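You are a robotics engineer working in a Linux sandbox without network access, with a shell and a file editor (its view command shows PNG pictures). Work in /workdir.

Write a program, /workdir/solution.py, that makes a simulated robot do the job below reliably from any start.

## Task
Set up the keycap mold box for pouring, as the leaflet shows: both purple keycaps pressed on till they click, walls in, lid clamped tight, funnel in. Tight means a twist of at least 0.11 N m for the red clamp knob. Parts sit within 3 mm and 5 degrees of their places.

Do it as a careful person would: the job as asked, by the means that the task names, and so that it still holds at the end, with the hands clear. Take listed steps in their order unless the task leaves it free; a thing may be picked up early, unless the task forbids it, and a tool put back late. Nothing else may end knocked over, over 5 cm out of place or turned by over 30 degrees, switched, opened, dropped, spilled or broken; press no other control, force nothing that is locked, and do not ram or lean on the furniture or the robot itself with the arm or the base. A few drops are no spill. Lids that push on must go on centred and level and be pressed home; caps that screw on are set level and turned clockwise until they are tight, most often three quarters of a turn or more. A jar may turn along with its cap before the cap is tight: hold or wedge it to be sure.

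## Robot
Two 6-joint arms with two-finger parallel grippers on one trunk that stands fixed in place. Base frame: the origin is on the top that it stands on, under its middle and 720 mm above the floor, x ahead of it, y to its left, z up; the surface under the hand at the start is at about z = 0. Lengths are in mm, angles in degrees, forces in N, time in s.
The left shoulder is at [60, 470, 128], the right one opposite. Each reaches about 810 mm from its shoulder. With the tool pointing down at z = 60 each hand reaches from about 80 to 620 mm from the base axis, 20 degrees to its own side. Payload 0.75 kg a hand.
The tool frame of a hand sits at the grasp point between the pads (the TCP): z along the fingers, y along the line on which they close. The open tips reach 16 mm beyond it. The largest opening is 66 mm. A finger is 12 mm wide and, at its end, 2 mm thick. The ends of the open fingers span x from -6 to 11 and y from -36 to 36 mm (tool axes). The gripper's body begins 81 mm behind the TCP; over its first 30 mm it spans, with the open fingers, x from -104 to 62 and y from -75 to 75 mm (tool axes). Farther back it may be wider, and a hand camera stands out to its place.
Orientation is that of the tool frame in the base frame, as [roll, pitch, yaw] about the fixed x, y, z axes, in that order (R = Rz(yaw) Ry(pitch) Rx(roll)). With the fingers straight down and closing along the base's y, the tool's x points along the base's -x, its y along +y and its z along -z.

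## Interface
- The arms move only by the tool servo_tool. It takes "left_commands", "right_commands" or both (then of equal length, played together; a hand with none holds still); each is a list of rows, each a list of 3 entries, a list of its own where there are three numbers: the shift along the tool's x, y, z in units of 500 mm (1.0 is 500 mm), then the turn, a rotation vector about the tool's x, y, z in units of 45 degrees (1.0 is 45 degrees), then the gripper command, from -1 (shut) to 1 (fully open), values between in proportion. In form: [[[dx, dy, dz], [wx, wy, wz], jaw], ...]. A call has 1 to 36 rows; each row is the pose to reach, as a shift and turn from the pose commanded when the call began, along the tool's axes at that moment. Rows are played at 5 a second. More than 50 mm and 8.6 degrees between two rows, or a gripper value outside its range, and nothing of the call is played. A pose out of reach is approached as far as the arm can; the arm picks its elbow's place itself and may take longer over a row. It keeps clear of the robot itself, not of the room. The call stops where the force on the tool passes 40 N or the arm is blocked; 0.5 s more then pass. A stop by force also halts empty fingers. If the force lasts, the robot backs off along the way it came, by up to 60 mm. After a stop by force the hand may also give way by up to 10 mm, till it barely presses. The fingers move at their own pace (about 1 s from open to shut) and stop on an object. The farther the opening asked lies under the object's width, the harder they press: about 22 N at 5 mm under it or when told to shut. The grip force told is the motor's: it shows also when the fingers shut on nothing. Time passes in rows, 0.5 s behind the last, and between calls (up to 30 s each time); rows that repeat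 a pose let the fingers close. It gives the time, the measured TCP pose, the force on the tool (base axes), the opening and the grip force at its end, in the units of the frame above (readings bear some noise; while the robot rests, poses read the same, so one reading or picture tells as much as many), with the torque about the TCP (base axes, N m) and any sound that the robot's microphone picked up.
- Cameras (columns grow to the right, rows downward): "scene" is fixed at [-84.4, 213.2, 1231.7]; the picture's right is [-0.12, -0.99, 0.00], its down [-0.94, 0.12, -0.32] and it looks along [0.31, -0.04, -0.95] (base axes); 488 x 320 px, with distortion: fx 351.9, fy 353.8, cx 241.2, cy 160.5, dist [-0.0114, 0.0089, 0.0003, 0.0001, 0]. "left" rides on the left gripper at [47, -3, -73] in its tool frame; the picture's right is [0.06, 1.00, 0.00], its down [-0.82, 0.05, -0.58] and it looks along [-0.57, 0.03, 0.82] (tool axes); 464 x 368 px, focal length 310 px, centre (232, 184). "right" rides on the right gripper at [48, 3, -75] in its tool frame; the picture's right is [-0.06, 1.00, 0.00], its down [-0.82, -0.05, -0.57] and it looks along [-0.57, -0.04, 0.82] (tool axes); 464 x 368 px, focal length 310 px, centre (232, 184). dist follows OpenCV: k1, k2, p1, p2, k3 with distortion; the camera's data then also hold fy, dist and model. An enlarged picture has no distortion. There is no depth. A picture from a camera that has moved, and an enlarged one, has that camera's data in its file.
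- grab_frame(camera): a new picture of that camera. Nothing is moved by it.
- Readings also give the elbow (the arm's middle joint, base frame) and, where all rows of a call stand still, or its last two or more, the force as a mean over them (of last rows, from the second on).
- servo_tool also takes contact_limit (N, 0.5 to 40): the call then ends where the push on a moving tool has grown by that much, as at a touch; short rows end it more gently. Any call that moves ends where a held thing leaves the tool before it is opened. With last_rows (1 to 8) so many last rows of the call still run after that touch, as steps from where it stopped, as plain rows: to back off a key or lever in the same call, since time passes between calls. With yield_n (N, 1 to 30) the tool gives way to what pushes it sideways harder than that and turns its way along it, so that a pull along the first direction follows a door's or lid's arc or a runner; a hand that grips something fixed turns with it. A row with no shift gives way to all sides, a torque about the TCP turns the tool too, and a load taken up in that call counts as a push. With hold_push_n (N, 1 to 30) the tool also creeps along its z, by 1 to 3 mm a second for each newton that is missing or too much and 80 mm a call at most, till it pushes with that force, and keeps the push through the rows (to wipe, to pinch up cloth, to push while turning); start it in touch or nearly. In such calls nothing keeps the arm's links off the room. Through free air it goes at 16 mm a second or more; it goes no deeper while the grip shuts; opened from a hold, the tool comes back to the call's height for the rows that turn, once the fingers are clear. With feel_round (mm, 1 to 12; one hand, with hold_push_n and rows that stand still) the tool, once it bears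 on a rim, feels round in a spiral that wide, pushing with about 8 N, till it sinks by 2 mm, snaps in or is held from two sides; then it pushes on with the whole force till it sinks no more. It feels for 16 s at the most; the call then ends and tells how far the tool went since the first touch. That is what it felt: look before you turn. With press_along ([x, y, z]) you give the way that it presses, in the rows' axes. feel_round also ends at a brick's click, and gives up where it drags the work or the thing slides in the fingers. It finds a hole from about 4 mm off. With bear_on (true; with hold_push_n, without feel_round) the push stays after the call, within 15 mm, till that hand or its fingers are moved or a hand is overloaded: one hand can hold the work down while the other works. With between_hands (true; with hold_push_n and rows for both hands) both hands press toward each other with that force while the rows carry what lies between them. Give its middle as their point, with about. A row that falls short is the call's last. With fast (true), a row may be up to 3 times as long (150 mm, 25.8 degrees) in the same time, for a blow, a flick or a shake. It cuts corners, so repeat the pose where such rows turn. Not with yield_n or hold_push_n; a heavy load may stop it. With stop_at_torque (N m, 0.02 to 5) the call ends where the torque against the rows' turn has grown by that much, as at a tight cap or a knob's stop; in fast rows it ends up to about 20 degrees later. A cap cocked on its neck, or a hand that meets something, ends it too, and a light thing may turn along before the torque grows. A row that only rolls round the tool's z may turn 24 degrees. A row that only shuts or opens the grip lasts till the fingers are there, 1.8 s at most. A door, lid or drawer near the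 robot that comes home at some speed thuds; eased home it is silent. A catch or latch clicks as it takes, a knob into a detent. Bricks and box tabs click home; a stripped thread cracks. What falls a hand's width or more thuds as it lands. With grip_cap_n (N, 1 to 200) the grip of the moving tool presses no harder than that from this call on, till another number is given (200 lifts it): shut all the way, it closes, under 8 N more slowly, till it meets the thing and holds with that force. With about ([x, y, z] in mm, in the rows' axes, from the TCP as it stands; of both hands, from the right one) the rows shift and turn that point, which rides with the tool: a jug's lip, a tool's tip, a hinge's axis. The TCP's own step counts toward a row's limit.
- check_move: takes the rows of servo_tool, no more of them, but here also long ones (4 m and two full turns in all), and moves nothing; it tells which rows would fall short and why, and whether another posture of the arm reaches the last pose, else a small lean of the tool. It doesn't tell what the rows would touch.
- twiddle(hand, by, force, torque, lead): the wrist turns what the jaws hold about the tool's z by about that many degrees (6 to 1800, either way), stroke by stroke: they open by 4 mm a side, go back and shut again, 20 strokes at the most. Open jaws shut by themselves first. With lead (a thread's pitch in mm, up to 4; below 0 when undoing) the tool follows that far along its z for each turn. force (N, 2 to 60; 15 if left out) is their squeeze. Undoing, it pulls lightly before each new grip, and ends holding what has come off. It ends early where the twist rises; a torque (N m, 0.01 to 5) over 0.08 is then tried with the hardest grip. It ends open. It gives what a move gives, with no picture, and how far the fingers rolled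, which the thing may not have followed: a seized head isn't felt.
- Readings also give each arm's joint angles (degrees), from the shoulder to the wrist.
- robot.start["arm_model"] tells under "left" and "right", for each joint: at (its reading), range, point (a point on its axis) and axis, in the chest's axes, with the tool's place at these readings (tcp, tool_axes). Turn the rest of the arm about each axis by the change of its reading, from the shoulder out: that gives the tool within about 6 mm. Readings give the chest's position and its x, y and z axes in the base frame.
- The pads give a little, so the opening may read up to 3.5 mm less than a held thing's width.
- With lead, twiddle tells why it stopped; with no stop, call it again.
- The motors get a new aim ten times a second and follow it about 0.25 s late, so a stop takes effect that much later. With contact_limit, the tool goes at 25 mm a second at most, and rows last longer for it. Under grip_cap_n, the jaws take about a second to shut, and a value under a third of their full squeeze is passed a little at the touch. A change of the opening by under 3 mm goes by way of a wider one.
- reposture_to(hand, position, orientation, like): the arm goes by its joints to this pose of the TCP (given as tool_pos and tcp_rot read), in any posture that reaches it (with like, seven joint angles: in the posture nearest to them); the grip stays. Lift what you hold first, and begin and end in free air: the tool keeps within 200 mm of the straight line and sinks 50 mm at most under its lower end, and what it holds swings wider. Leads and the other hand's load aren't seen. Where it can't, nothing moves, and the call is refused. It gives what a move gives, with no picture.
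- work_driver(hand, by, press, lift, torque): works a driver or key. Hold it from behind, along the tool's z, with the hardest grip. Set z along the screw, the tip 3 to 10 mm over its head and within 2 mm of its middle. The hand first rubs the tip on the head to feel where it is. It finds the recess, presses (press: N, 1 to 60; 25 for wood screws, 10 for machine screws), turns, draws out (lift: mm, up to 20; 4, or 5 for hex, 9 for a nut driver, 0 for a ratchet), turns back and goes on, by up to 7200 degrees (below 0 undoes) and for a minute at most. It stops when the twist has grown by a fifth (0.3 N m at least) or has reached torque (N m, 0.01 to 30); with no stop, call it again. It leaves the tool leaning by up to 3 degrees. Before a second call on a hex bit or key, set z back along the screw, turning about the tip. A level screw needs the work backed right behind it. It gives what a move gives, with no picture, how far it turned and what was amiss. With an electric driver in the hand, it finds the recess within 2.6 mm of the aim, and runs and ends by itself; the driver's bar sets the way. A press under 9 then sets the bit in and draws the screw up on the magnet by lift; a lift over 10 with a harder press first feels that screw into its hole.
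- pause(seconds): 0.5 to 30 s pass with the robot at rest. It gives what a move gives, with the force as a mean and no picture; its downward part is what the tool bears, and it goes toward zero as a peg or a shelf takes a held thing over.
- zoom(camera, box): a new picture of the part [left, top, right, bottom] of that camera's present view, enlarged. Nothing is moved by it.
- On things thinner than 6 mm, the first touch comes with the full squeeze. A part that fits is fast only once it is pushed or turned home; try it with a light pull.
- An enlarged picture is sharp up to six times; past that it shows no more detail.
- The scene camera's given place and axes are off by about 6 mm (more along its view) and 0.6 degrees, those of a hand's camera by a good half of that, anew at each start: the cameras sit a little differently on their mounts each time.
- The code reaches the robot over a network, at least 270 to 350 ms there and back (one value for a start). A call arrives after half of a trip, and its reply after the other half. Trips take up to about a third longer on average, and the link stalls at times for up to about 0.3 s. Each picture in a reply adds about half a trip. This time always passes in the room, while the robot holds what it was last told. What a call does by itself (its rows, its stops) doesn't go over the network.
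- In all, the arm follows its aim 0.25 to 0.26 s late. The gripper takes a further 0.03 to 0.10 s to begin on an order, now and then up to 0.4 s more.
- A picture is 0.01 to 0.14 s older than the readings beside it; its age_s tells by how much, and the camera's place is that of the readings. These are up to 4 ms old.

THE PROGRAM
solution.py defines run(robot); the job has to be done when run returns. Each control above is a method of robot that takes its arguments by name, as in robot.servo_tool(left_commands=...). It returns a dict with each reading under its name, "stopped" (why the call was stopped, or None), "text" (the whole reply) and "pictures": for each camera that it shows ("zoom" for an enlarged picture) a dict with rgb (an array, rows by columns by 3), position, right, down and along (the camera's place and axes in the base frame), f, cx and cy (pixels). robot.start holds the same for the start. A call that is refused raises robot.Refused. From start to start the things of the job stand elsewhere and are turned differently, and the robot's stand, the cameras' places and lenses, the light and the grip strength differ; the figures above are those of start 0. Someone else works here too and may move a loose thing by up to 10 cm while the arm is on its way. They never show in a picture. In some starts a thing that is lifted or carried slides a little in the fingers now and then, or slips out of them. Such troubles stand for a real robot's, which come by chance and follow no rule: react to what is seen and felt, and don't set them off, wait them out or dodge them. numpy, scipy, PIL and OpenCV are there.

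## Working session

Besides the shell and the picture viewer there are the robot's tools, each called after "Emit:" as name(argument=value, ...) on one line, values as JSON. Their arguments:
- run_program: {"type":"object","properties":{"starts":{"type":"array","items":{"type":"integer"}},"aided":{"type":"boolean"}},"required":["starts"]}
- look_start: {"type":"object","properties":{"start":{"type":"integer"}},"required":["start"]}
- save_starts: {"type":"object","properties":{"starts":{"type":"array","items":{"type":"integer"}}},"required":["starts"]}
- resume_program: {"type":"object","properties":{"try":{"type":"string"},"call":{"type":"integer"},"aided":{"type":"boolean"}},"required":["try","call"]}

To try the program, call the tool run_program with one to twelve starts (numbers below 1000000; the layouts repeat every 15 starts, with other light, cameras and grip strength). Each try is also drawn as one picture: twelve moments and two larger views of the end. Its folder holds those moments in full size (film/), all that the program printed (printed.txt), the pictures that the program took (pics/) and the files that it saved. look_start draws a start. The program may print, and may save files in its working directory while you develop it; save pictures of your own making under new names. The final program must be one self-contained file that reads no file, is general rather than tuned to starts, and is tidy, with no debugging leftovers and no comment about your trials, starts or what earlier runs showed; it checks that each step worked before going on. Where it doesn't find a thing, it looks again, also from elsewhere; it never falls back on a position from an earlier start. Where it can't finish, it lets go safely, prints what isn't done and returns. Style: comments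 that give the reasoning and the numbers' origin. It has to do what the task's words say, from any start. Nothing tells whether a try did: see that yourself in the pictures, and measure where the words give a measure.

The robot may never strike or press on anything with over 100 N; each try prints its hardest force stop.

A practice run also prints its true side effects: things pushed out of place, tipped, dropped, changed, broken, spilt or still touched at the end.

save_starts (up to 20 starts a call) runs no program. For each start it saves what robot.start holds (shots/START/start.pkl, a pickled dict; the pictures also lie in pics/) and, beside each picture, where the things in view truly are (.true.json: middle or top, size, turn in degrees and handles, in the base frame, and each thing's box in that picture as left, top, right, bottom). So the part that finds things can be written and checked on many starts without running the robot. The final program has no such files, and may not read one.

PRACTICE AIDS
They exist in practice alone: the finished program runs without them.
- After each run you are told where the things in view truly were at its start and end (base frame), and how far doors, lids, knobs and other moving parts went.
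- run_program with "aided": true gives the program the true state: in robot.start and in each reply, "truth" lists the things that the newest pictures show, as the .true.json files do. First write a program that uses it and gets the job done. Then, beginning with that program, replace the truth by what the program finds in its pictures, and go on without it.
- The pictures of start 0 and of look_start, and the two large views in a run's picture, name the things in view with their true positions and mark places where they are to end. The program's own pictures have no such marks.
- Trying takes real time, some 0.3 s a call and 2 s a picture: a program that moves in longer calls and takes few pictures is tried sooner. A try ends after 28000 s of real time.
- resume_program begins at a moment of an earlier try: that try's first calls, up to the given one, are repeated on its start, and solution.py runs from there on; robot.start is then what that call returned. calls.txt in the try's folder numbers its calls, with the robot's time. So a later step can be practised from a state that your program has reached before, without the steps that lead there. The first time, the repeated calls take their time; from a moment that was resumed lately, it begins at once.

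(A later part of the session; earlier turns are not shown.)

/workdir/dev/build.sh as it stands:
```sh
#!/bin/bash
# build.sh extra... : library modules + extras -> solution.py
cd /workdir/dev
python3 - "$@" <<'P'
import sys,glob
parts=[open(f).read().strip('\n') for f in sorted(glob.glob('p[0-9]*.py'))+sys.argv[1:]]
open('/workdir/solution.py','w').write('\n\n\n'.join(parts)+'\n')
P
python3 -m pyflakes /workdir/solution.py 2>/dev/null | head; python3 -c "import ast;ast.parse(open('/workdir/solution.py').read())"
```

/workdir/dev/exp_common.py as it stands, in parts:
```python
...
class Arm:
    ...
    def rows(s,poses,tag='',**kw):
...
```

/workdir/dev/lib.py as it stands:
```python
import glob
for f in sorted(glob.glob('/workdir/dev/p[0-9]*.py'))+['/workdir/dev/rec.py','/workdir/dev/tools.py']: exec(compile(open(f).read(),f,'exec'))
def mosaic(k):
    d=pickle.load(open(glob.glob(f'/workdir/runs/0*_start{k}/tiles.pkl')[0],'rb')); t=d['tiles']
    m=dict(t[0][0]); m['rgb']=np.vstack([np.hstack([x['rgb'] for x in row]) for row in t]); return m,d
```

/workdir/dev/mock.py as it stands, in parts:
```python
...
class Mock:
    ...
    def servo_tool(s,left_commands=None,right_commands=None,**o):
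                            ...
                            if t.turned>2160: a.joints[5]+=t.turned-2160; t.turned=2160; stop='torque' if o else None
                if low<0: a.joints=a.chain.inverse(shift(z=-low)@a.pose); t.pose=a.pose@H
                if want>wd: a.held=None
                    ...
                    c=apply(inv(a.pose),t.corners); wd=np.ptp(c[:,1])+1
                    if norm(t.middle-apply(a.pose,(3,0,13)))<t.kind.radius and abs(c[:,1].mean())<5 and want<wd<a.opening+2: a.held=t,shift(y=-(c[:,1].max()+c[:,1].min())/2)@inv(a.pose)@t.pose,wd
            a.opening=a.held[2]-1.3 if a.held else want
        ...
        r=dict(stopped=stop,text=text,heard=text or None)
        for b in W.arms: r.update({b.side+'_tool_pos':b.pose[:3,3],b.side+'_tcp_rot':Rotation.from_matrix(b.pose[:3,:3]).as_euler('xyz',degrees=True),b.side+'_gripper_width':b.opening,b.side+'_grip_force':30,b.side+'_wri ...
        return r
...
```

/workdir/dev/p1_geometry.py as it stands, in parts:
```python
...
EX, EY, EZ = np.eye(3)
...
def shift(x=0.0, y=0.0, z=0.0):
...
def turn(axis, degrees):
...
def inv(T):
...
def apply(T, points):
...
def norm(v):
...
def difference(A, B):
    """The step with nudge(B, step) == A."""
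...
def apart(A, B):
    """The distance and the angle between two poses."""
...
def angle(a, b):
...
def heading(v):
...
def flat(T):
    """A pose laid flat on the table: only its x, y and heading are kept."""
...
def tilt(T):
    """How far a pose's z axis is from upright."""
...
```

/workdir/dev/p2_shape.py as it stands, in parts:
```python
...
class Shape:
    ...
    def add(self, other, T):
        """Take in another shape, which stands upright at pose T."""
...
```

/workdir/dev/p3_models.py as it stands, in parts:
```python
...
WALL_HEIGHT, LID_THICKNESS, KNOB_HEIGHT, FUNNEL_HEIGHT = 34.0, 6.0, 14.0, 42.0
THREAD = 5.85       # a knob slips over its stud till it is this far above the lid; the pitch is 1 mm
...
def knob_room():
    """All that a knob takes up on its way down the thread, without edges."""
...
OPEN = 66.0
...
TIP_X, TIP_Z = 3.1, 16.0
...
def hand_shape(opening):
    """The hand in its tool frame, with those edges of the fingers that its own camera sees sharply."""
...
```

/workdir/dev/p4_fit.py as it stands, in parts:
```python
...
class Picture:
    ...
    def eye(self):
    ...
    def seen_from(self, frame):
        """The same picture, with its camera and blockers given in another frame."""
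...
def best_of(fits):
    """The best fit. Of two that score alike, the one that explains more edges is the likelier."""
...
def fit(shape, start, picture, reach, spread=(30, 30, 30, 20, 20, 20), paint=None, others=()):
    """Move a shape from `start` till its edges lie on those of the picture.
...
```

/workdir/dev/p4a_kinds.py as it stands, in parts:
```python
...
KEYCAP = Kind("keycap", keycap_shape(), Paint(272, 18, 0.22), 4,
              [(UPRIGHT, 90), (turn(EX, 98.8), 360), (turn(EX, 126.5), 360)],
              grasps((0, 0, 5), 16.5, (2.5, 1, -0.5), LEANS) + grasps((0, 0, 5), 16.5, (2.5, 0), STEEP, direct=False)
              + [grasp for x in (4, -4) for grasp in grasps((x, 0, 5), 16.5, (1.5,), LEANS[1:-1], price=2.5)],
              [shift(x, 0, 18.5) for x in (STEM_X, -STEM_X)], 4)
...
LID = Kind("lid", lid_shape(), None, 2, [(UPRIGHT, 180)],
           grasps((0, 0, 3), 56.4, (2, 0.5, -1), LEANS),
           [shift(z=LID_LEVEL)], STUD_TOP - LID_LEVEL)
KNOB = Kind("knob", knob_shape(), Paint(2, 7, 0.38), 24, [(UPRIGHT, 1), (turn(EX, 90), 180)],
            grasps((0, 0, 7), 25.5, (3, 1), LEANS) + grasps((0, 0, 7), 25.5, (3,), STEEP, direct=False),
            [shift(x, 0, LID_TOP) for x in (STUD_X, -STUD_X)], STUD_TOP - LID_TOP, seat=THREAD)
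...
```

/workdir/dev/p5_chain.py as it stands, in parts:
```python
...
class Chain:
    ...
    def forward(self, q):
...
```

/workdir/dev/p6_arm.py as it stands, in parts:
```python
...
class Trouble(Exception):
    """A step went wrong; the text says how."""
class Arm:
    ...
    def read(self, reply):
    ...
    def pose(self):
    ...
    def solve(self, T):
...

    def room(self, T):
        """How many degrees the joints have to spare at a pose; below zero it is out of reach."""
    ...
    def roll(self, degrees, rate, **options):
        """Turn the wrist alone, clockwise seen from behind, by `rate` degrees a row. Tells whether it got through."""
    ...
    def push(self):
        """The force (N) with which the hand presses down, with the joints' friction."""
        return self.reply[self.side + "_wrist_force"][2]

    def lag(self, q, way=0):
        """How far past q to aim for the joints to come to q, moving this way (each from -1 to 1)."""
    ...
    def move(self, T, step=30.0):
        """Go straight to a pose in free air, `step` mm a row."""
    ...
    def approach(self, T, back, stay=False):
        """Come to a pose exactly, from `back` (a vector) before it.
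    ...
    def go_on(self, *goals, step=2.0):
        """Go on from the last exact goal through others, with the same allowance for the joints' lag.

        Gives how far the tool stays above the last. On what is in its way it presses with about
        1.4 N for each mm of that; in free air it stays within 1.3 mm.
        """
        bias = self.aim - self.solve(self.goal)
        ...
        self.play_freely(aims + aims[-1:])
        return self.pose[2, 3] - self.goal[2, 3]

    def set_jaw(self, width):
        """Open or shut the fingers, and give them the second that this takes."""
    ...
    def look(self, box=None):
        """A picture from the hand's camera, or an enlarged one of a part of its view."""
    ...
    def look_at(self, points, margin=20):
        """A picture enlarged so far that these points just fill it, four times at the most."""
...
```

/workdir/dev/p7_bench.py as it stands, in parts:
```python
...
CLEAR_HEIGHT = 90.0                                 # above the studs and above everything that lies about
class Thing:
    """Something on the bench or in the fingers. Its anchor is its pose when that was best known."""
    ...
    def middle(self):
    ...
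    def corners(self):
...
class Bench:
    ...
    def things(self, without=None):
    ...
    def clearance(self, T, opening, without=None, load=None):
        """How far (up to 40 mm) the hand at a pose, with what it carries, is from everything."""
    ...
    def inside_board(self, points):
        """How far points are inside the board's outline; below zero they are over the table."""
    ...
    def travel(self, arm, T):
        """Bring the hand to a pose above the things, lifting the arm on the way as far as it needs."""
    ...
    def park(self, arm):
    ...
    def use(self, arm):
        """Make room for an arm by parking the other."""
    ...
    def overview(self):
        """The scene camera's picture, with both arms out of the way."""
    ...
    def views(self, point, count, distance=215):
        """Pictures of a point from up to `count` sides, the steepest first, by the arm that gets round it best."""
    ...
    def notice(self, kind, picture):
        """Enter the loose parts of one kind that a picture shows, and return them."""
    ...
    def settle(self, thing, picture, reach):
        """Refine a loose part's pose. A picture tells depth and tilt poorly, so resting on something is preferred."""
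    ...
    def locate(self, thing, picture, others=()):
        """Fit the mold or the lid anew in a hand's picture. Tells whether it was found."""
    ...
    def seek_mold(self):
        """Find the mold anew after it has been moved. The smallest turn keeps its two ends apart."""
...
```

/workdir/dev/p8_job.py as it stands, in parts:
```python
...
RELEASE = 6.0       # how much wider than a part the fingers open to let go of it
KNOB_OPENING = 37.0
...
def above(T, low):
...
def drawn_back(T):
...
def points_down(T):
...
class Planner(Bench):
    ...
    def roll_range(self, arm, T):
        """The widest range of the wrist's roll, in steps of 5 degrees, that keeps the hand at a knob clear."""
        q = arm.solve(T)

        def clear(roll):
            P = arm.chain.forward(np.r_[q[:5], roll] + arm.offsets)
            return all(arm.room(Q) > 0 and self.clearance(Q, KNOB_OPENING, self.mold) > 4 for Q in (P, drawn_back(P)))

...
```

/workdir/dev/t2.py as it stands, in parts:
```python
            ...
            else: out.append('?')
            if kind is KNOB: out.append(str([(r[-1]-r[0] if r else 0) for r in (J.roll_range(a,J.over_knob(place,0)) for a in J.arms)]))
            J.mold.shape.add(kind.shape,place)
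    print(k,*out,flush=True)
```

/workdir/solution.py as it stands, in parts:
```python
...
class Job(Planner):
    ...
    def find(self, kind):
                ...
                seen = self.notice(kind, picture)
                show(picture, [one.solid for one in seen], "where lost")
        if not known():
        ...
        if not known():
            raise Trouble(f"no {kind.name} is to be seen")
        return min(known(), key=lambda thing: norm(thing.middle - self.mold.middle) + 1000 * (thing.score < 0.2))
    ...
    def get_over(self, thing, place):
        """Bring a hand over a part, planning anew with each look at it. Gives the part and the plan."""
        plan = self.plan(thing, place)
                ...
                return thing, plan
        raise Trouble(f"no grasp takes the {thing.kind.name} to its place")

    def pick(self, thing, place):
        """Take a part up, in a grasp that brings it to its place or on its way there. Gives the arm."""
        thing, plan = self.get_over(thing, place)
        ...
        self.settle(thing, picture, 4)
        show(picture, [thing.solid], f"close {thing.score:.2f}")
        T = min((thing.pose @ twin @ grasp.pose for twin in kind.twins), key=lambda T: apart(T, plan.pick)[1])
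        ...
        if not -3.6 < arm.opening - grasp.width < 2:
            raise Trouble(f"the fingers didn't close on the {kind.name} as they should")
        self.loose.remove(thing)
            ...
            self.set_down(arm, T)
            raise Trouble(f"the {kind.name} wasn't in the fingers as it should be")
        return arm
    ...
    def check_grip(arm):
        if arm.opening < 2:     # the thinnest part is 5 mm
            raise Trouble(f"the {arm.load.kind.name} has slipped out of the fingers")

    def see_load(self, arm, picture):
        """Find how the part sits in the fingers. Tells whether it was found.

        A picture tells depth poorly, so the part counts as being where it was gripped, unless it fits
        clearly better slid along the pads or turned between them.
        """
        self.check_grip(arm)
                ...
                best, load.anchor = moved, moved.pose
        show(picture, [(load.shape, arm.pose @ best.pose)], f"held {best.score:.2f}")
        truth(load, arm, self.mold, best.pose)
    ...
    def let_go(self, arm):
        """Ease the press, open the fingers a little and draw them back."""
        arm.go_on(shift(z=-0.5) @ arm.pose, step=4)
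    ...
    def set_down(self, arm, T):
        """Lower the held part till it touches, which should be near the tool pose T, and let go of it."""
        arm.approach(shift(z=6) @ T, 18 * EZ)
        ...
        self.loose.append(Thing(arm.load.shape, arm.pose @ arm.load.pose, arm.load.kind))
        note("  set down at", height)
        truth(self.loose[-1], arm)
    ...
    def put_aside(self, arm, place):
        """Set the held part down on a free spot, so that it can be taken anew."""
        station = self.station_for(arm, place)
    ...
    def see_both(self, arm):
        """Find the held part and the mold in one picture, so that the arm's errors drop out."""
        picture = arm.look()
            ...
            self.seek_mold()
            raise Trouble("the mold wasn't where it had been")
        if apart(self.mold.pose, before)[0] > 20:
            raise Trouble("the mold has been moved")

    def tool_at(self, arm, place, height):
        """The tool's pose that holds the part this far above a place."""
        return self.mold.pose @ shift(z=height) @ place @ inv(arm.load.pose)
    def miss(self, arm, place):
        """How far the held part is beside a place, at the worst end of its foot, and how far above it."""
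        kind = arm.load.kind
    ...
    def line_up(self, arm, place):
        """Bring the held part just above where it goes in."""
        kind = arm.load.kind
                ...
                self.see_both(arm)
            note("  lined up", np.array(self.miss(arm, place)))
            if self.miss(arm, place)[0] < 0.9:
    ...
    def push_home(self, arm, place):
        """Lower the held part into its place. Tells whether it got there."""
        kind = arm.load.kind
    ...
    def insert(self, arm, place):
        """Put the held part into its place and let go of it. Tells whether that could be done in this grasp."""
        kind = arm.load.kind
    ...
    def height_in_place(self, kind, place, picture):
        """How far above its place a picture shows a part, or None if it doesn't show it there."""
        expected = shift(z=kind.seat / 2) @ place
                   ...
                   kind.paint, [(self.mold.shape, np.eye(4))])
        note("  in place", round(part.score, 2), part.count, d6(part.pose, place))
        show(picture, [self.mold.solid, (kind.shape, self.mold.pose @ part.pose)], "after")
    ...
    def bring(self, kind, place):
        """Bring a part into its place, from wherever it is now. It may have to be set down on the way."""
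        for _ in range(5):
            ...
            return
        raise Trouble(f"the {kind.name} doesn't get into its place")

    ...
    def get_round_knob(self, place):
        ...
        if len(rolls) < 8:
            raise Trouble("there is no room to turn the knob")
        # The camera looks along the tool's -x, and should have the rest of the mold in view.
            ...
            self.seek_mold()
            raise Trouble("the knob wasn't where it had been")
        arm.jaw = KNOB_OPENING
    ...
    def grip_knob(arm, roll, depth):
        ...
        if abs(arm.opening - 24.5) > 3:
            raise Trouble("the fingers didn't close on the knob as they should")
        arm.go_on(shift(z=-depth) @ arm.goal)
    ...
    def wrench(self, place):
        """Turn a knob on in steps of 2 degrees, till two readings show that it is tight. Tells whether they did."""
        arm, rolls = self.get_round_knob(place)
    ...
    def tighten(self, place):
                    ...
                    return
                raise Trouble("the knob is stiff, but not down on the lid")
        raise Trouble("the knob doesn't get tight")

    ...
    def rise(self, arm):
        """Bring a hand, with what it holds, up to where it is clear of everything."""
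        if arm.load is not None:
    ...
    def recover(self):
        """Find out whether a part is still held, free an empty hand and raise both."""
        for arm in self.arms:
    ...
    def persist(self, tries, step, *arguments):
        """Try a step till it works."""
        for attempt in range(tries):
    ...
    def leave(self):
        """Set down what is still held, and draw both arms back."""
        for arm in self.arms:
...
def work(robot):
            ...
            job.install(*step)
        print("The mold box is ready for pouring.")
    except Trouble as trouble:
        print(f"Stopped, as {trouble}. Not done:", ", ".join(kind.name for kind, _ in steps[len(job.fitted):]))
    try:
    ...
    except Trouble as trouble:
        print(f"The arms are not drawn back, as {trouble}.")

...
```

```bash
cd /workdir/dev && cat > p9_job.py <<'EOF'
# ======================================================================================
# The job
# ======================================================================================

# Where a part is aimed at in one try after another, along and across the fingers' gap. The slots
# and holes forgive about 1.2 mm, and a picture tells the first of these two ways less well.
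AIMS = [(0, 0), (0, 0), (1.8, 0), (-1.8, 0), (0, 1.4), (0, -1.4), (3.6, 0), (-3.6, 0)]
TIGHT = 0.21        # N m as read: the 0.11 asked for, and up to 0.1 of the wrist's friction and noise
NEARLY_DOWN = 1850  # degrees of a knob, which then has 0.7 mm of its thread left


def blocked(arm):
    """Whether something holds the hand up. In free air it stays within 1.3 mm of its goal and reads up to 6 N."""
    return arm.pose[2, 3] - arm.goal[2, 3] > 2.3 and arm.push > 7


class Job(Planner):
    def __init__(self, robot):
        super().__init__(robot)
        self.lost = None        # where a part left the fingers that hasn't been seen since
        self.tried = []         # where parts were when the hands set out to take them
        self.turned = [0, 0]    # how far each knob has been screwed on, in degrees

    # ---------------------------------------------------------------- taking a part

    def find(self, kind):
        """The handiest loose part of a kind. If none is known, look from ever more places."""
        def known():
            return [thing for thing in self.loose if thing.kind is kind]

        def bother(thing):
            failures = sum(norm(thing.middle - point) < 30 for point in self.tried)
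            return norm(thing.middle - self.mold.middle) + 300 * failures + 1000 * (thing.score < 0.2)

        near = self.mold.middle
        if self.lost is not None:
            near, self.lost = self.lost * (1, 1, 0), None
            self.loose = [thing for thing in self.loose if thing.kind is not kind]
            self.notice(kind, self.overview())
            for picture in self.views(near, 1, 260):
                seen = self.notice(kind, picture)
                show(picture, [one.solid for one in seen], "where lost")
        if not known():
            self.notice(kind, self.overview())
        # At 290 mm a hand's camera sees 430 by 340 mm, so these views overlap by half.
        grid = np.array(list(itertools.product((110, 280, 450), range(-250, 600, 165), [10])))
        for point in sorted(grid, key=lambda point: norm(point - near)):
            if not known():
                for picture in self.views(point, 1, 290):
                    seen = self.notice(kind, picture)
                    show(picture, [one.solid for one in seen], "sweep")
        if not known():
            raise Trouble(f"no {kind.name} is to be seen")
        thing = min(known(), key=bother)
        self.tried.append(thing.middle)
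        return thing

    def notice_anew(self, thing, picture):
        """The part as a picture shows it, however it lies now, or None. Someone may have moved it."""
        self.loose.remove(thing)
        if thing.kind is LID:
            seen = [thing] * self.locate(thing, picture)
            self.loose += seen
        else:
            seen = self.notice(thing.kind, picture)
        show(picture, [one.solid for one in seen] + [self.board.solid], f"{thing.kind.name} {[round(one.score, 2) for one in seen]}")
        return min(seen, key=lambda one: norm(one.middle - thing.middle), default=None)

    def find_again(self, thing, picture):
        """Find a part anew in a hand's picture, and in an enlarged one if it doesn't plainly stand upright."""
        board = self.board
        board.pose = flat(fit(board.shape, board.pose, picture, 8, (4, 4, 0.5, 0.1, 0.1, 0.6), others=[self.mold.solid]).pose)
        found = self.notice_anew(thing, picture)
        if found and (found.score < 0.7 or tilt(found.pose) > 8):
            picture = picture.arm.look_at(found.corners, 40)
            found = self.notice_anew(found, picture)
        if not found:
            self.mirages.append(thing)
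            raise Trouble(f"the {thing.kind.name} isn't where it was")
        self.settle(found, picture, 3)
        return found

    def get_over(self, thing, place):
        """Bring a hand over a part, planning anew with each look at it. Gives the part and the plan."""
        plan = self.plan(thing, place)
        if plan is None:        # a closer look may show that it lies otherwise
            for picture in self.views(thing.middle, 3):
                thing = self.find_again(thing, picture)
                if plan := self.plan(thing, place, picture.arm):
                    break
        for _ in range(4):
            if plan is None:
                break
            arm, before = plan.arm, thing.middle
            self.use(arm)
            arm.jaw = OPEN
            self.travel(arm, drawn_back(plan.pick))
            thing = self.find_again(thing, arm.look())
            plan = self.plan(thing, place, arm)
            if plan and plan.arm is arm and norm(thing.middle - before) < 30:
                return thing, plan
        raise Trouble(f"no grasp takes the {thing.kind.name} to its place")

    def pick(self, thing, place):
        """Take a part up, in a grasp that brings it to its place or on its way there. Gives the arm."""
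        thing, plan = self.get_over(thing, place)
        kind, arm, grasp = thing.kind, plan.arm, plan.grasp
        arm.jaw = plan.opening
        self.travel(arm, drawn_back(plan.pick))
        arm.move(plan.pick @ shift(z=-32))
        arm.set_jaw(plan.opening)
        picture = arm.look_at(thing.corners, 30)
        self.settle(thing, picture, 4)
        show(picture, [thing.solid], f"close {thing.score:.2f}")
        if thing.score < 0.75:
            thing = self.find_again(thing, picture)
        T = min((thing.pose @ twin @ grasp.pose for twin in kind.twins), key=lambda T: apart(T, plan.pick)[1])
        note("pick", kind.name, arm.side, round(plan.cost, 1), "score", thing.score, "lean", 180 - tilt(T), "tilt", tilt(thing.pose), "height", self.height(thing), d6(T, plan.pick))
        truth(thing, arm)
        distance, turned = apart(T, plan.pick)
        if thing.score < 0.45 or distance > 10 or turned > 18:
            raise Trouble(f"the {kind.name} doesn't lie as it seemed")
        arm.approach(T, -32 * T[:3, 2], stay=True)
        note("  at", d6(arm.pose, T))
        arm.set_jaw(0)
        note("  grip", arm.opening, arm.reply[arm.side + "_grip_force"], d6(arm.pose, T))
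        # The pads give, so the opening reads up to 3.5 mm less than the part's width.
        if not -3.6 < arm.opening - grasp.width < 2:
            raise Trouble(f"the fingers didn't close on the {kind.name} as they should")
        self.loose.remove(thing)
        arm.grasp, arm.source = grasp, T @ inv(grasp.pose)
        held = inv(arm.pose) @ arm.source
        held[1, 3] = inv(grasp.pose)[1, 3]      # the fingers centre the part between them
        arm.load = Thing(kind.shape, held, kind)
        arm.move(shift(z=14) @ T, 5)
        arm.move(shift(z=60) @ T, 15)
        if not self.see_load(arm, arm.look_at(apply(arm.pose, arm.load.corners), 40)):
            self.set_down(arm, T)
            raise Trouble(f"the {kind.name} wasn't in the fingers as it should be")
        self.tried.pop()
        return arm

    @staticmethod
    def check_grip(arm):
        if arm.opening < 2:     # the thinnest part is 5 mm
            raise Trouble(f"the {arm.load.kind.name} has slipped out of the fingers")

    def see_load(self, arm, picture):
        """Find how the part sits in the fingers. Tells whether it was found.

        A picture tells depth poorly, so the part counts as being where it was gripped, unless it fits
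        clearly better slid along the pads or turned between them.
        """
        self.check_grip(arm)
        load, view = arm.load, picture.seen_from(arm.pose)
        best = fit(load.shape, load.anchor, view, 3, (0.7, 0.3, 0.4, 0.5, 0.5, 1), load.kind.paint)
        note("  in hand", round(best.score, 2), best.count, d6(best.pose, load.anchor), "opening", arm.opening)
        if best.score < 0.85:
            pads = shift(TIP_X, 0, TIP_Z - 4)
            starts = [shift(x, 0, z) @ pads @ turn(EY, turned) @ inv(pads) @ load.anchor
                      for x in (0, -7, 7) for z in (0, 6) for turned in range(-45, 46, 15)]
            moved = best_of(fit(load.shape, start, view, 5, (4, 0.4, 5, 0.7, 8, 1.5), load.kind.paint) for start in starts)
            note("  slid?", round(moved.score, 2), moved.count, d6(moved.pose, load.anchor))
            if moved.score > max(best.score + 0.08, 0.5):
                best, load.anchor = moved, moved.pose
        show(picture, [(load.shape, arm.pose @ best.pose)], f"held {best.score:.2f}")
        truth(load, arm, self.mold, best.pose)
        if best.score > 0.4:
            load.pose = best.pose
        return best.score > 0.4

    # ---------------------------------------------------------------- letting go of it

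    def let_go(self, arm):
        """Ease the press, open the fingers a little and draw them back."""
        arm.go_on(shift(z=-0.5) @ arm.pose, step=4)
        arm.load = None
        arm.set_jaw(min(arm.grasp.width + RELEASE, OPEN))
        self.withdraw(arm)

    @staticmethod
    def withdraw(arm):
        T = arm.pose
        arm.move(T @ shift(z=-15), 5)
        arm.move(drawn_back(T), 15)

    def set_down(self, arm, T):
        """Lower the held part till it touches, which should be near the tool pose T, and let go of it."""
        arm.approach(shift(z=6) @ T, 18 * EZ)
        for height in range(2, -9, -2):
            arm.go_on(shift(z=height) @ T)
            if blocked(arm):
                break
        self.check_grip(arm)
        self.loose.append(Thing(arm.load.shape, arm.pose @ arm.load.pose, arm.load.kind))
        note("  set down at", height)
        truth(self.loose[-1], arm)
        self.let_go(arm)

    def put_aside(self, arm, place):
        """Set the held part down on a free spot, so that it can be taken anew."""
        station = self.station_for(arm, place)
        note("station", station[:3, 3], tilt(station), station is arm.source)
        self.travel(arm, above(station @ inv(arm.load.pose), apply(station, arm.load.shape.corners)[:, 2].min()))
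        self.see_load(arm, arm.look())
        self.set_down(arm, station @ inv(arm.load.pose))

    # ---------------------------------------------------------------- putting it in

    def see_both(self, arm):
        """Find the held part and the mold in one picture, so that the arm's errors drop out."""
        picture = arm.look()
        self.see_load(arm, picture)
        before = self.mold.pose
        if not self.locate(self.mold, picture, [(arm.load.shape, arm.pose @ arm.load.pose)]):
            self.rise(arm)
            self.seek_mold()
            raise Trouble("the mold wasn't where it had been")
        if apart(self.mold.pose, before)[0] > 20:
            raise Trouble("the mold has been moved")

    def tool_at(self, arm, place, height):
        """The tool's pose that holds the part this far above a place."""
        return self.mold.pose @ shift(z=height) @ place @ inv(arm.load.pose)

    def miss(self, arm, place):
        """How far the held part is beside a place, at the worst end of its foot, and how far above it."""
        kind = arm.load.kind
        foot = kind.shape.corners[kind.shape.corners[:, 2] < 1] * (not kind.round)
        off = apply(inv(self.mold.pose) @ arm.pose @ arm.load.pose, foot) - apply(place, foot)
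        return np.linalg.norm(off[:, :2], axis=1).max(), off[:, 2].mean()

    def line_up(self, arm, place):
        """Bring the held part just above where it goes in."""
        kind = arm.load.kind
        T = above(self.tool_at(arm, place, 0), self.mold.pose[2, 3] + place[2, 3])
        if kind is LID:     # it hides the mold, so the look is taken from beside it
            T = max((shift(z=up) @ T @ shift(y=y) for y in (85, -85) for up in (20, 0)),
                    key=lambda P: min(arm.room(P), self.clearance(P, OPEN, load=arm.load), 8))
        self.travel(arm, T)
        self.see_both(arm)
        for _ in range(3):
            arm.approach(self.tool_at(arm, place, kind.entry + 4), 18 * self.mold.pose[:3, 2])
            if kind is not LID:
                self.see_both(arm)
            note("  lined up", np.array(self.miss(arm, place)))
            if self.miss(arm, place)[0] < 0.9:
                break

    def press(self, arm, place, height, circle=0.0):
        """Lower the held part to a height, after circling there if asked. Tells whether something holds it up."""
        around = [apply(turn(EZ, a), circle * EX) for a in range(0, 720, 45) if circle]
        arm.go_on(*[self.tool_at(arm, place @ shift(*aside), height) for aside in around + [0 * EX]])
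        note("  down", height, circle, blocked(arm), np.array(self.miss(arm, place)), arm.reply[arm.side + "_wrist_force"])
        if circle or blocked(arm): truth(arm.load, arm, self.mold)
        self.check_grip(arm)
        return blocked(arm)

    def push_home(self, arm, place):
        """Lower the held part into its place. Tells whether it got there."""
        kind = arm.load.kind
        if kind is KEYCAP:      # it clicks at 12 to 20 N
            arm.clicked = False
            for height in range(-3, -25, -3):
                self.press(arm, place, height)
                if arm.clicked or arm.push > 24:
                    break
            return arm.clicked
        # In short steps at first, as a wall that catches at one end turns in the fingers at about 7 N.
        entered = max(kind.entry - 11, kind.seat + 2)
        for height in np.r_[np.arange(kind.entry - 2, entered, -2), np.arange(kind.seat - 5, entered, 5)[::-1]]:
            if (self.press(arm, place, height) and self.miss(arm, place)[1] > kind.seat + 1.5
                    and self.press(arm, place, height, circle=2.5)):
                break
        # The heights are known to about 2 mm, so a part that stops over 3 mm high is caught on something.
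        reached = self.miss(arm, place)[1]
        if reached > kind.seat + 3.2:
            return False
        if not blocked(arm):
            self.press(arm, place, reached - 5)
        return True

    def insert(self, arm, place):
        """Put the held part into its place and let go of it. Tells whether that could be done in this grasp."""
        kind = arm.load.kind
        for aside in AIMS:
            twin = self.place_options(arm, kind, arm.load.pose, arm.grasp.width, self.mold.pose @ place, lenient=1.5)[1]
            if twin is None or not arm.grasp.direct:
                break
            aim = place @ twin @ shift(*aside)
            self.line_up(arm, aim)
            if self.push_home(arm, aim):
                self.let_go(arm)
                return True
            arm.move(self.tool_at(arm, aim, kind.entry + 15), 5)
        return False

    def height_in_place(self, kind, place, picture):
        """How far above its place a picture shows a part, or None if it doesn't show it there."""
        expected = shift(z=kind.seat / 2) @ place
        if not self.locate(self.mold, picture, [(kind.shape, self.mold.pose @ expected)]):
            return None
        in_front = [] if kind is KNOB else [(self.mold.shape, np.eye(4))]
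        part = fit(kind.shape, expected, picture.seen_from(self.mold.pose), 4, (0.5, 0.5, 4, 1, 1, 1), kind.paint, in_front)
        note("  in place", round(part.score, 2), part.count, d6(part.pose, place))
        show(picture, [(kind.shape, self.mold.pose @ part.pose)], "after")
        off = difference(part.pose, place)
        return off[2] if part.score > 0.5 and norm(off[:2]) < 2.5 and tilt(part.pose) < 4 else None

    def seen_below(self, height, kind, place, arm=None):
        """Whether a part is seen in its place and lower than a height, by an arm that is there or from other sides."""
        if arm is not None:
            arm.set_jaw(OPEN)
        for picture in itertools.chain([arm.look()] if arm else [], self.views(apply(self.mold.pose, place[:3, 3]), 2)):
            seen = self.height_in_place(kind, place, picture)
            if seen is not None and seen < height:
                return True
        return False

    def bring(self, kind, place):
        """Bring a part into its place, from wherever it is now. It may have to be set down on the way."""
        for _ in range(5):
            arm = next((arm for arm in self.arms if arm.load is not None), None)
            if arm is None:
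                # What slipped out over the mold may have fallen into place; a keycap has to click, though.
                near = self.lost is not None and norm(self.lost - self.mold.middle) < 150
                if near and kind is not KEYCAP and self.seen_below(kind.seat + 2.5, kind, place):
                    self.lost = None
                    return
                arm = self.pick(self.find(kind), place)
            self.use(arm)
            if not self.insert(arm, place):
                self.put_aside(arm, place)
                continue
            self.lost = self.mold.middle
            if not self.seen_below(kind.seat + 2.5, kind, place, arm):
                break
            self.lost = None
            return
        raise Trouble(f"the {kind.name} doesn't get into its place")

    # ---------------------------------------------------------------- screwing the knobs down

    def over_knob(self, knob):
        """The tool's pose, with its axis on the stud, in which the fingertips reach 7 mm down a knob's side."""
        height = max(THREAD - self.turned[knob] / 360, 0)
        return self.mold.pose @ KNOB.places[knob] @ shift(z=height + KNOB_HEIGHT - 7 + TIP_Z) @ turn(EY, 180)

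    def get_over_knob(self, knob):
        """Bring a hand over a knob and look at it. Gives the arm and the rolls of the wrist that it may take."""
        T = self.over_knob(knob)
        arm, rolls = max(((arm, self.roll_range(arm, T)) for arm in self.arms),
                         key=lambda choice: len(choice[1]) + min(choice[0].room(T), 10) - apart(choice[0].pose, T)[0] / 40)
        if len(rolls) < 8:
            raise Trouble("there is no room to turn the knob")
        # The camera looks along the tool's -x, and should have the rest of the mold in view.
        view = max((arm.rolled(T, roll) for roll in rolls), key=lambda P: P[:3, 0] @ (T[:3, 3] - self.mold.middle))
        self.use(arm)
        arm.jaw = OPEN
        self.travel(arm, drawn_back(view))
        height = self.height_in_place(KNOB, KNOB.places[knob], arm.look())
        note("  knob", knob, arm.side, rolls[0], rolls[-1], height, self.turned)
        if height is None or apart(T, self.over_knob(knob))[0] > 20:
            self.seek_mold()
            raise Trouble("the knob wasn't where it had been")
        if height > max(THREAD - self.turned[knob] / 360, 0) + 3:      # it has not followed the fingers
            self.turned[knob] = 360 * max(THREAD - height, 0)
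        return arm, rolls

    def grip_knob(self, arm, knob, roll, depth):
        """Grip a knob with the wrist rolled back, and bear down on it so that the mold doesn't turn along."""
        arm.jaw = KNOB_OPENING
        arm.roll(arm.joints[5] - roll, 23)
        T = arm.rolled(self.over_knob(knob), roll)
        if apart(arm.pose, T)[0] > 2:
            arm.approach(T, 22 * EZ, stay=True)
        arm.set_jaw(0)
        note("  gripped", arm.opening, d6(arm.pose, T))
        if abs(arm.opening - 24.5) > 3:
            raise Trouble("the fingers didn't close on the knob as they should")
        arm.goal = arm.pose
        if depth:
            arm.go_on(shift(z=-depth) @ arm.goal)

    @staticmethod
    def release_knob(arm, depth):
        if depth:
            arm.go_on(shift(z=depth) @ arm.goal)
        arm.set_jaw(KNOB_OPENING)

    def spin(self, knob, limit):
        """Turn a knob on by up to three turns, to `limit` degrees in all at the most. Tells whether it resisted."""
        arm, rolls = self.get_over_knob(knob)
        free = True
        for _ in range(min(6, int(np.ceil(950 / (rolls[-1] - rolls[0]))))):
            stroke = min(rolls[-1] - rolls[0], limit - self.turned[knob])
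            if not free or stroke < 10:
                break
            # A push is needed only to catch the thread, and when the knob is about to get tight.
            depth = 0 if 0 < self.turned[knob] < NEARLY_DOWN - 10 else 3
            self.grip_knob(arm, knob, rolls[-1], depth)
            start = arm.joints[5]
            free = arm.roll(stroke, 10 if depth else 12, stop_at_torque=0.12)
            self.turned[knob] += start - arm.joints[5]
            note("  stroke", start - arm.joints[5], free, arm.twist, arm.opening, arm.push)
            truth(Thing(KNOB.shape, shift(z=TIP_Z + 7) @ turn(EY, 180), KNOB), arm, self.mold)
            self.release_knob(arm, depth * free)
        self.withdraw(arm)
        return not free

    def wrench(self, knob):
        """Turn a knob on in steps of 2 degrees, till two readings show that it is tight. Tells whether they did."""
        arm, rolls = self.get_over_knob(knob)
        self.grip_knob(arm, knob, np.clip(arm.joints[5], rolls[0] + 35, rolls[-1]), 4)
        start, readings = arm.joints[5], 0
        for _ in range(16):
            if readings < 2:
                arm.roll(2, 2)
                readings += arm.twist > TIGHT
                note("  fine", arm.twist, arm.aim[5] - arm.joints[5], arm.push)
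        self.turned[knob] += start - arm.joints[5]
        truth(Thing(KNOB.shape, shift(z=TIP_Z + 7) @ turn(EY, 180), KNOB), arm, self.mold)
        self.release_knob(arm, 4)
        self.withdraw(arm)
        return readings == 2

    def run_down(self, knob):
        """Screw a knob on till it is just above the lid."""
        for _ in range(10):
            if self.turned[knob] > NEARLY_DOWN - 10 or (self.spin(knob, NEARLY_DOWN) and self.wrench(knob)):
                return
        raise Trouble("the knob doesn't go down its thread")

    def tighten(self, knob, resists):
        """Screw a knob down till it is tight, and see that it is on the lid then."""
        for _ in range(8):
            if (resists or self.spin(knob, np.inf)) and self.wrench(knob):
                if not self.seen_below(2.5, KNOB, KNOB.places[knob]):
                    raise Trouble("the knob is stiff, but not down on the lid")
                return
            resists = False
        raise Trouble("the knob doesn't get tight")

    def clamp(self):
        """Tighten the knobs in turn, so that the lid stays level. The second may ease the first, which is tried again."""
        for knob in (0, 1):
            self.persist(3, self.run_down, knob)
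        for knob, resists in ((0, False), (1, False), (0, True)):
            self.persist(3, self.tighten, knob, resists)

    # ---------------------------------------------------------------- going on when a step fails

    def rise(self, arm):
        """Bring a hand, with what it holds, up to where it is clear of everything."""
        if arm.load is not None:
            low = apply(arm.pose, arm.load.corners)[:, 2].min()
            if low < CLEAR_HEIGHT - 10:
                arm.move(above(arm.pose, low), 8)
        elif arm.pose[2, 3] < CLEAR_HEIGHT + TIP_Z - 5:
            self.withdraw(arm)

    def recover(self):
        """Find out whether a part is still held, free an empty hand and raise both."""
        for arm in self.arms:
            if arm.load is not None:
                arm.set_jaw(0)
                if arm.opening < 2:
                    self.lost, arm.load = arm.pose[:3, 3], None
            if arm.load is None and arm.jaw == 0:
                arm.set_jaw(min(arm.opening + RELEASE, OPEN))
            self.rise(arm)

    def persist(self, tries, step, *arguments):
        """Try a step till it works."""
        for attempt in range(tries):
            try:
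                if attempt:
                    self.recover()
                return step(*arguments)
            except (Trouble, self.robot.Refused) as error:
                reason = str(error)
                note("TROUBLE", reason)
                print("!", reason[:90], end="; ")
                dump(self)
        raise Trouble(reason)

    def install(self, kind, place):
        note("=====", kind.name)
        self.persist(8, self.bring, kind, place)
        self.mold.shape.add(knob_room() if kind is KNOB else kind.shape, place)
        self.fitted.append((kind, place))

    def leave(self):
        """Set down what is still held, and draw both arms back."""
        self.recover()
        for arm in self.arms:
            if arm.load is not None:
                self.put_aside(arm, arm.load.kind.places[0])
            self.park(arm)


def work(robot):
    job = Job(robot)
    steps = [(f"{kind.name} in place", functools.partial(job.install, kind, place))
             for kind in KINDS for place in kind.places]
    steps.insert(-1, ("knobs tight", job.clamp))
    try:
        job.persist(3, job.get_ready)
        while steps:
            steps[0][1]()
            del steps[0]
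        print("The mold box is ready for pouring.")
    except Trouble as trouble:
        print(f"Stopped, as {trouble}. Not done:", ", ".join(name for name, _ in steps))
    try:
        job.persist(3, job.leave)
    except Trouble as trouble:
        print(f"The arms are not drawn back, as {trouble}.")
EOF
python3 - <<'EOF'
def sub(path, pairs):
    s = open(path).read()
    for a, b in pairs:
        assert s.count(a) == 1, (path, s.count(a), a[:70])
        s = s.replace(a, b)
    open(path, 'w').write(s)
sub('/workdir/dev/p6_arm.py', [
('''    def room(self, T):''', '''    def rolled(self, T, roll):
        """A pose turned about the tool's axis, so that the wrist's roll has a given angle."""
        return self.chain.forward(np.r_[self.solve(T)[:5], roll] + self.offsets)

    def room(self, T):'''),
('''        Gives how far the tool stays above the last. On what is in its way it presses with about
        1.4 N for each mm of that; in free air it stays within 1.3 mm.
''', '''        On what is in its way the tool presses with 1 to 3.4 N for each mm that it stays short.
'''),
('''        return self.pose[2, 3] - self.goal[2, 3]
''', ''),
])
sub('/workdir/dev/p8_job.py', [
('''        q = arm.solve(T)

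        def clear(roll):
            P = arm.chain.forward(np.r_[q[:5], roll] + arm.offsets)
''', '''        def clear(roll):
            P = arm.rolled(T, roll)
'''),
])
sub('/workdir/dev/mock.py', [
("if low<0: a.joints=", "a.force=3+2*max(a.pose[2,3]-low-a.chain.forward(q-a.lag(q))[2,3]-1,0)*(low<0)\n                if low<0: a.joints="),
("b.side+'_wrist_force':[0,0,0]", "b.side+'_wrist_force':[0,0,getattr(b,'force',0) if b.held else 0]"),
("if norm(t.middle-apply(a.pose,(3,0,13)))<t.kind.radius and", "if norm(t.middle-apply(a.pose,(3,0,13)))<min(t.kind.radius,25) and"),
])
s=open('/workdir/dev/t2.py').read().replace("J.over_knob(place,0)","J.over_knob(int(place[0,3]<0))").replace("J.mold.shape.add(kind.shape,place)","J.mold.shape.add(knob_room() if kind is KNOB else kind.shape,place)")
open('/workdir/dev/t2.py','w').write(s)
EOF
./build.sh rec.py; (OMP_NUM_THREADS=1 timeout 560 python3 mock.py 1 > /tmp/m1.txt 2>&1 &) ; OMP_NUM_THREADS=1 timeout 500 python3 t2.py 0 1 2 3 4 5 6 7 8 9 10 11 12 13 14; cat /tmp/m1.txt
```

```text
0 keyca:l0.3/0/15 keyca:l0.4/0/15 long :l0.8/0/15 long :l0.7/0/15 short:l1.8/0/15 short:l1.8/0/15 lid:r0.4/0/10 knob:l0.2/0/15 [320, 0] knob:l0.7/31/15 [320, 320] funne:r0.2/0/15(2s)
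1 keyca:NONE(61s) keyca:l2.4/12/15(2s) long :l0.8/0/15 long :l0.8/0/15 short:l1.6/0/15 short:l1.6/0/15 lid:l1.2/12/10 knob:l0.2/0/15 [320, 0] knob:l0.2/0/15 [320, 0] funne:l0.2/0/15
2 keyca:l0.4/0/15 ? long :l0.8/0/15 long :l0.7/0/15 short:l1.6/0/15 short:l1.6/0/15 lid:l1.2/12/10 knob:l0.3/0/15 [320, 0] knob:l0.4/0/15 [320, 0] funne:l11.2/29/15(2s)
3 keyca:l0.7/0/15 keyca:l0.7/0/15 long :l1.0/0/15 long :l1.7/12/15 short:l2.1/0/15 short:l1.5/0/15 lid:r0.8/0/10 knob:r0.3/0/15(2s) [320, 320] knob:r1.0/12/15(5s) [320, 320] funne:r6.5/15/15(4s)
4 keyca:l0.6/0/15 keyca:l0.5/0/15 long :l0.9/0/15 long :l0.9/0/15 short:l1.7/0/15 short:l1.6/0/15 lid:l1.4/12/10 knob:l1.6/12/15 [320, 0] knob:l3.3/12/15(7s) [320, 0] funne:l0.2/0/15
5 keyca:l12.3/34/6(5s) keyca:l3.3/24/15(2s) long :l0.8/0/15 long :l0.8/0/15 short:l1.8/0/15 short:l1.7/0/15 lid:l1.2/12/10 knob:l0.5/0/15 [320, 0] knob:l0.4/12/15 [320, 0] funne:l0.3/0/15
6 keyca:l0.4/0/15 keyca:l1.5/12/15 long :l0.7/0/15 long :l0.8/0/15 short:l1.7/0/15 short:l1.6/0/15 lid:l0.3/0/10 knob:l0.3/0/15 [250, 0] knob:l1.6/12/15(4s) [320, 0] funne:l0.9/12/15
7 keyca:l0.8/0/15 keyca:l0.6/0/15 long :l0.9/0/15 long :l0.8/0/15 short:l1.5/0/15 short:l1.4/0/15 lid:r1.6/12/10 knob:l0.2/0/15 [320, 0] knob:l0.1/0/15 [320, 320] funne:l4.1/39/15(2s)
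8 keyca:l0.5/0/15 ? long :l0.9/0/15 long :l0.9/0/15 short:l1.6/0/15 short:l1.6/0/15 lid:l1.3/12/10 knob:l0.1/0/15 [320, 0] knob:r2.5/24/15(4s) [320, 0] funne:l0.2/0/15
9 keyca:l0.4/0/15 keyca:l1.9/12/15 long :l0.9/0/15 long :l0.8/0/15 short:l1.8/0/15 short:l1.7/0/15 lid:l2.0/12/10 knob:l0.5/0/15 [320, 0] knob:l1.0/12/15 [320, 0] funne:l0.3/0/15
10 keyca:l0.6/0/15 keyca:l0.5/0/15 long :l1.0/0/15 long :l0.9/0/15 short:l1.6/0/15 short:l1.5/0/15 lid:r0.8/0/10 knob:r0.3/0/15 [320, 320] knob:r0.4/0/15(3s) [65, 65] funne:l0.2/0/15
11 keyca:l1.1/0/15 keyca:l0.4/0/15 long :l0.7/0/15 long :l0.7/0/15 short:l1.7/0/15 short:l1.6/0/15 lid:r14.8/0/10(13s) knob:l0.3/0/15 [320, 0] knob:l0.2/0/15 [240, 0] funne:l4.3/36/15
12 keyca:l0.4/0/15 keyca:r0.5/0/15 long :l0.9/0/15 long :l0.8/0/15 short:l1.6/0/15 short:l1.6/0/15 lid:r0.9/0/10 knob:l0.2/0/15 [320, 320] knob:r0.3/0/15 [200, 235] funne:r3.4/51/15(2s)
13 keyca:l0.9/0/15 keyca:l1.2/12/15 long :l0.7/0/15 long :l0.6/0/15 short:l1.7/0/15 short:l1.6/0/15 lid:l1.0/12/10 knob:l0.2/0/15 [320, 320] knob:l0.9/12/15 [320, 0] funne:l0.2/0/15
14 keyca:l0.4/0/15 keyca:l2.1/29/15 long :l0.9/0/15 long :l0.9/0/15 short:l1.7/0/15 short:l1.7/0/15 lid:l0.4/0/10 knob:l0.8/0/15 [320, 0] knob:l0.9/12/15 [320, 0] funne:l0.2/0/15
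```

```bash
cd /workdir/dev && cat /tmp/m1.txt; grep -n "pick keycap\|TROUBLE\|=====" /tmp/mock1/notes.txt | head -30; grep "pick keycap" -A1 ../runs/017_start1/notes.txt ../runs/017_start1_*/notes.txt 2>/dev/null | cut -c1-220; ls ../runs | tail -15; cat > a5.py <<'EOF'
exec(open('/workdir/dev/lib.py').read())
J=truth_job(1)
for t in J.loose:
    if t.kind is KEYCAP: print(t.middle, tilt(t.pose), J.height(t), J.inside_board(t.middle), apply(inv(J.mold.pose),t.middle), [ (o.kind.name if o.kind else '-', round(o.shape.distance(apply(inv(o.pose),t.corners)),1)) for o in J.things(t) if o.shape.distance(apply(inv(o.pose),t.corners))<30])
EOF
python3 a5.py
```

```text
39:45 ===== keycap
48:51 pick keycap left 1.5 score 0.98 lean 12.07 tilt 0.07 height 0.62 [-0.02 -0.19  0.53  0.01 -0.06  0.51]
69:77 ===== keycap
74:79 TROUBLE no grasp takes the keycap to its place
../runs/017_start1/notes.txt:44 pick keycap left 1.5 lean 11.95 tilt 0.05 height -0.31 [-0.17  0.56 -0.3  -0.04  0.07 -0.13]
../runs/017_start1/notes.txt-44     TRUE [433.0, 190.0, 8.0] -163.0 0 est-true [-3.13  2.09 -0.92]
--
../runs/017_start1/notes.txt:96 pick keycap left 8.2 lean 0.1 tilt 0.1 height -1.01 [ 0.8   2.28  5.93 -0.06  0.1  -1.63]
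../runs/017_start1/notes.txt-96     TRUE [360.0, 344.0, 15.0] 130.0 0 est-true [-3.43  2.34 -1.62]
016_start1
016_start2
016_start4
017_start0
017_start1
017_start10
017_start11
017_start12
017_start14
017_start2
017_start3
017_start5
017_start6
017_start7
017_start8
[360.   344.    14.37] 0.0 0.0 22.0 [208.4  -88.86   7.37] [('-', np.float64(0.0)), ('long wall', np.float64(12.9)), ('short wall', np.float64(28.9))]
[433.   190.     7.37] 0.0 0.0 -51.0 [  66.05 -182.58    0.37] []
```

```bash
cd /workdir/dev && cat > a5.py <<'EOF'
exec(open('/workdir/dev/lib.py').read())
J=truth_job(1)
t=[t for t in J.loose if t.kind is KEYCAP and t.middle[1]>300][0]
print(apply(inv(J.board.pose),t.middle), heading((inv(J.board.pose)@t.pose)[:3,0]))
arm=J.arms[0]; rows=[]
for g in KEYCAP.grasps:
    if not g.direct: continue
    for tw in KEYCAP.twins:
        T=t.pose@tw@g.pose
        if not points_down(T) or arm.room(T)<0: continue
        for spare,give,price in SQUEEZES:
            op=g.width+2*spare; P=shift(z=give)@T
            cs=[J.clearance(P@shift(z=-b),op,t) for b in (0,8,30,80)]
            hc=hand_shape(round(op)).distance(apply(inv(P),np.vstack([o.corners for o in J.things(t)])))
            rows.append((min(cs),hc,round(g.cost,1),spare,give,round(180-tilt(T)),round(heading(T[:3,1])),np.round(cs,1)))
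for r in sorted(rows,key=lambda r:-r[0])[:12]: print(r)
EOF
python3 a5.py; sed -n 86,100p ../runs/017_start1/notes.txt | cut -c1-200; ls ../runs/017_start1/v0{1,2}*.jpg | wc -l
```

```text
[-200.     88.     14.37] -140.0
(np.float64(0.7983903689877536), np.float64(14.743632419848803), 2.5, 4.5, 3.8, 0, -50, array([ 0.8,  4.6, 14.6, 40. ]))
(np.float64(0.25315846246360607), np.float64(13.431724219848801), 2.5, 2.8, 0, 0, -50, array([ 0.3,  4.1, 14.1, 40. ]))
(np.float64(-0.5000000000000142), np.float64(13.431724219848801), 2.5, 4.5, 0, 0, -50, array([-0.5,  2.9, 13. , 40. ]))
(np.float64(-0.5704649115896814), np.float64(11.680050419848856), 1.8, 4.5, 3.8, 0, -50, array([-0.6,  3.2, 13.2, 40. ]))
(np.float64(-0.574935545281626), np.float64(-0.08937595861503667), 2.5, 4.5, 3.8, 0, -140, array([-0.6,  3.1, 12. , 40. ]))
(np.float64(-0.9269367507756101), np.float64(0.21341024138496678), 2.5, 2.8, 0, 0, -140, array([-0.9,  2.5, 12.3, 40. ]))
(np.float64(-0.9880416437383701), np.float64(12.631556052054446), 3.2, 4.5, 3.8, 12, 130, array([-1. ,  2.2, 10.2, 40. ]))
(np.float64(-1.1495198697355704), np.float64(10.368142219848858), 1.8, 2.8, 0, 0, -50, array([-1.1,  2.2, 12.4, 40. ]))
(np.float64(-1.3067704203036783), np.float64(11.162191919848857), 0.9, 4.5, 3.8, 0, -50, array([-1.3,  2.2, 12.2, 40. ]))
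(np.float64(-1.5923777121593616), np.float64(0.7150060413849602), 1.8, 4.5, 3.8, 0, -140, array([-1.6,  1.8, 12.4, 40. ]))
(np.float64(-1.6305434655425586), np.float64(11.103977501569474), 3.2, 2.8, 0, 12, 130, array([-1.6,  1.3,  9.3, 40. ]))
(np.float64(-1.660153540427359), np.float64(-1.6177017586150342), 2.5, 4.5, 0, 0, -140, array([-1.7,  1.2, 10.4, 40. ]))
91   free 0.9 338 [ 0.   -0.02 -0.06 -0.2  -0.14 -0.07] tilt 3.99 z 3.15
91   level 0 0.88 [-0.74 -0.4  -3.13  2.56  2.69 -0.34] z 0.08
91   level 7.0 0.84 [ 0.64  0.71  3.67  2.56  2.71 -0.46] z 6.89
91   leaning 0.89 [ 0.74  0.7   4.3  -0.91  0.79 -0.24] tilt 3.98
91 v018 keycap [0.88]
96   free 0.89 360 [ 0.68  2.39  5.23 -2.12 -0.85 -1.74] tilt 2.31 z 5.31
96   level 0 0.63 [-0.2   4.16  0.06 -0.07  0.05 -1.92] z 0.14
96   level 7.0 0.84 [ 0.78  2.27  5.93 -0.06  0.1  -1.63] z 6.01
96   leaning 0.88 [ 0.91  2.11  6.04 -2.35 -1.13 -1.78] tilt 2.64
96 v019 close 0.84
96 pick keycap left 8.2 lean 0.1 tilt 0.1 height -1.01 [ 0.8   2.28  5.93 -0.06  0.1  -1.63]
96     TRUE [360.0, 344.0, 15.0] 130.0 0 est-true [-3.43  2.34 -1.62]
101   at [ 0.02  0.14 -0.35 -0.06 -0.02  0.32]
102   grip 16.3 32.5 [-0.18  0.23 -0.95 -0.07 -0.16  0.22]
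105   in hand 0.77 254 [ 0.61  0.06  0.05 -0.05  0.37 -0.25] opening 16.3
20
```

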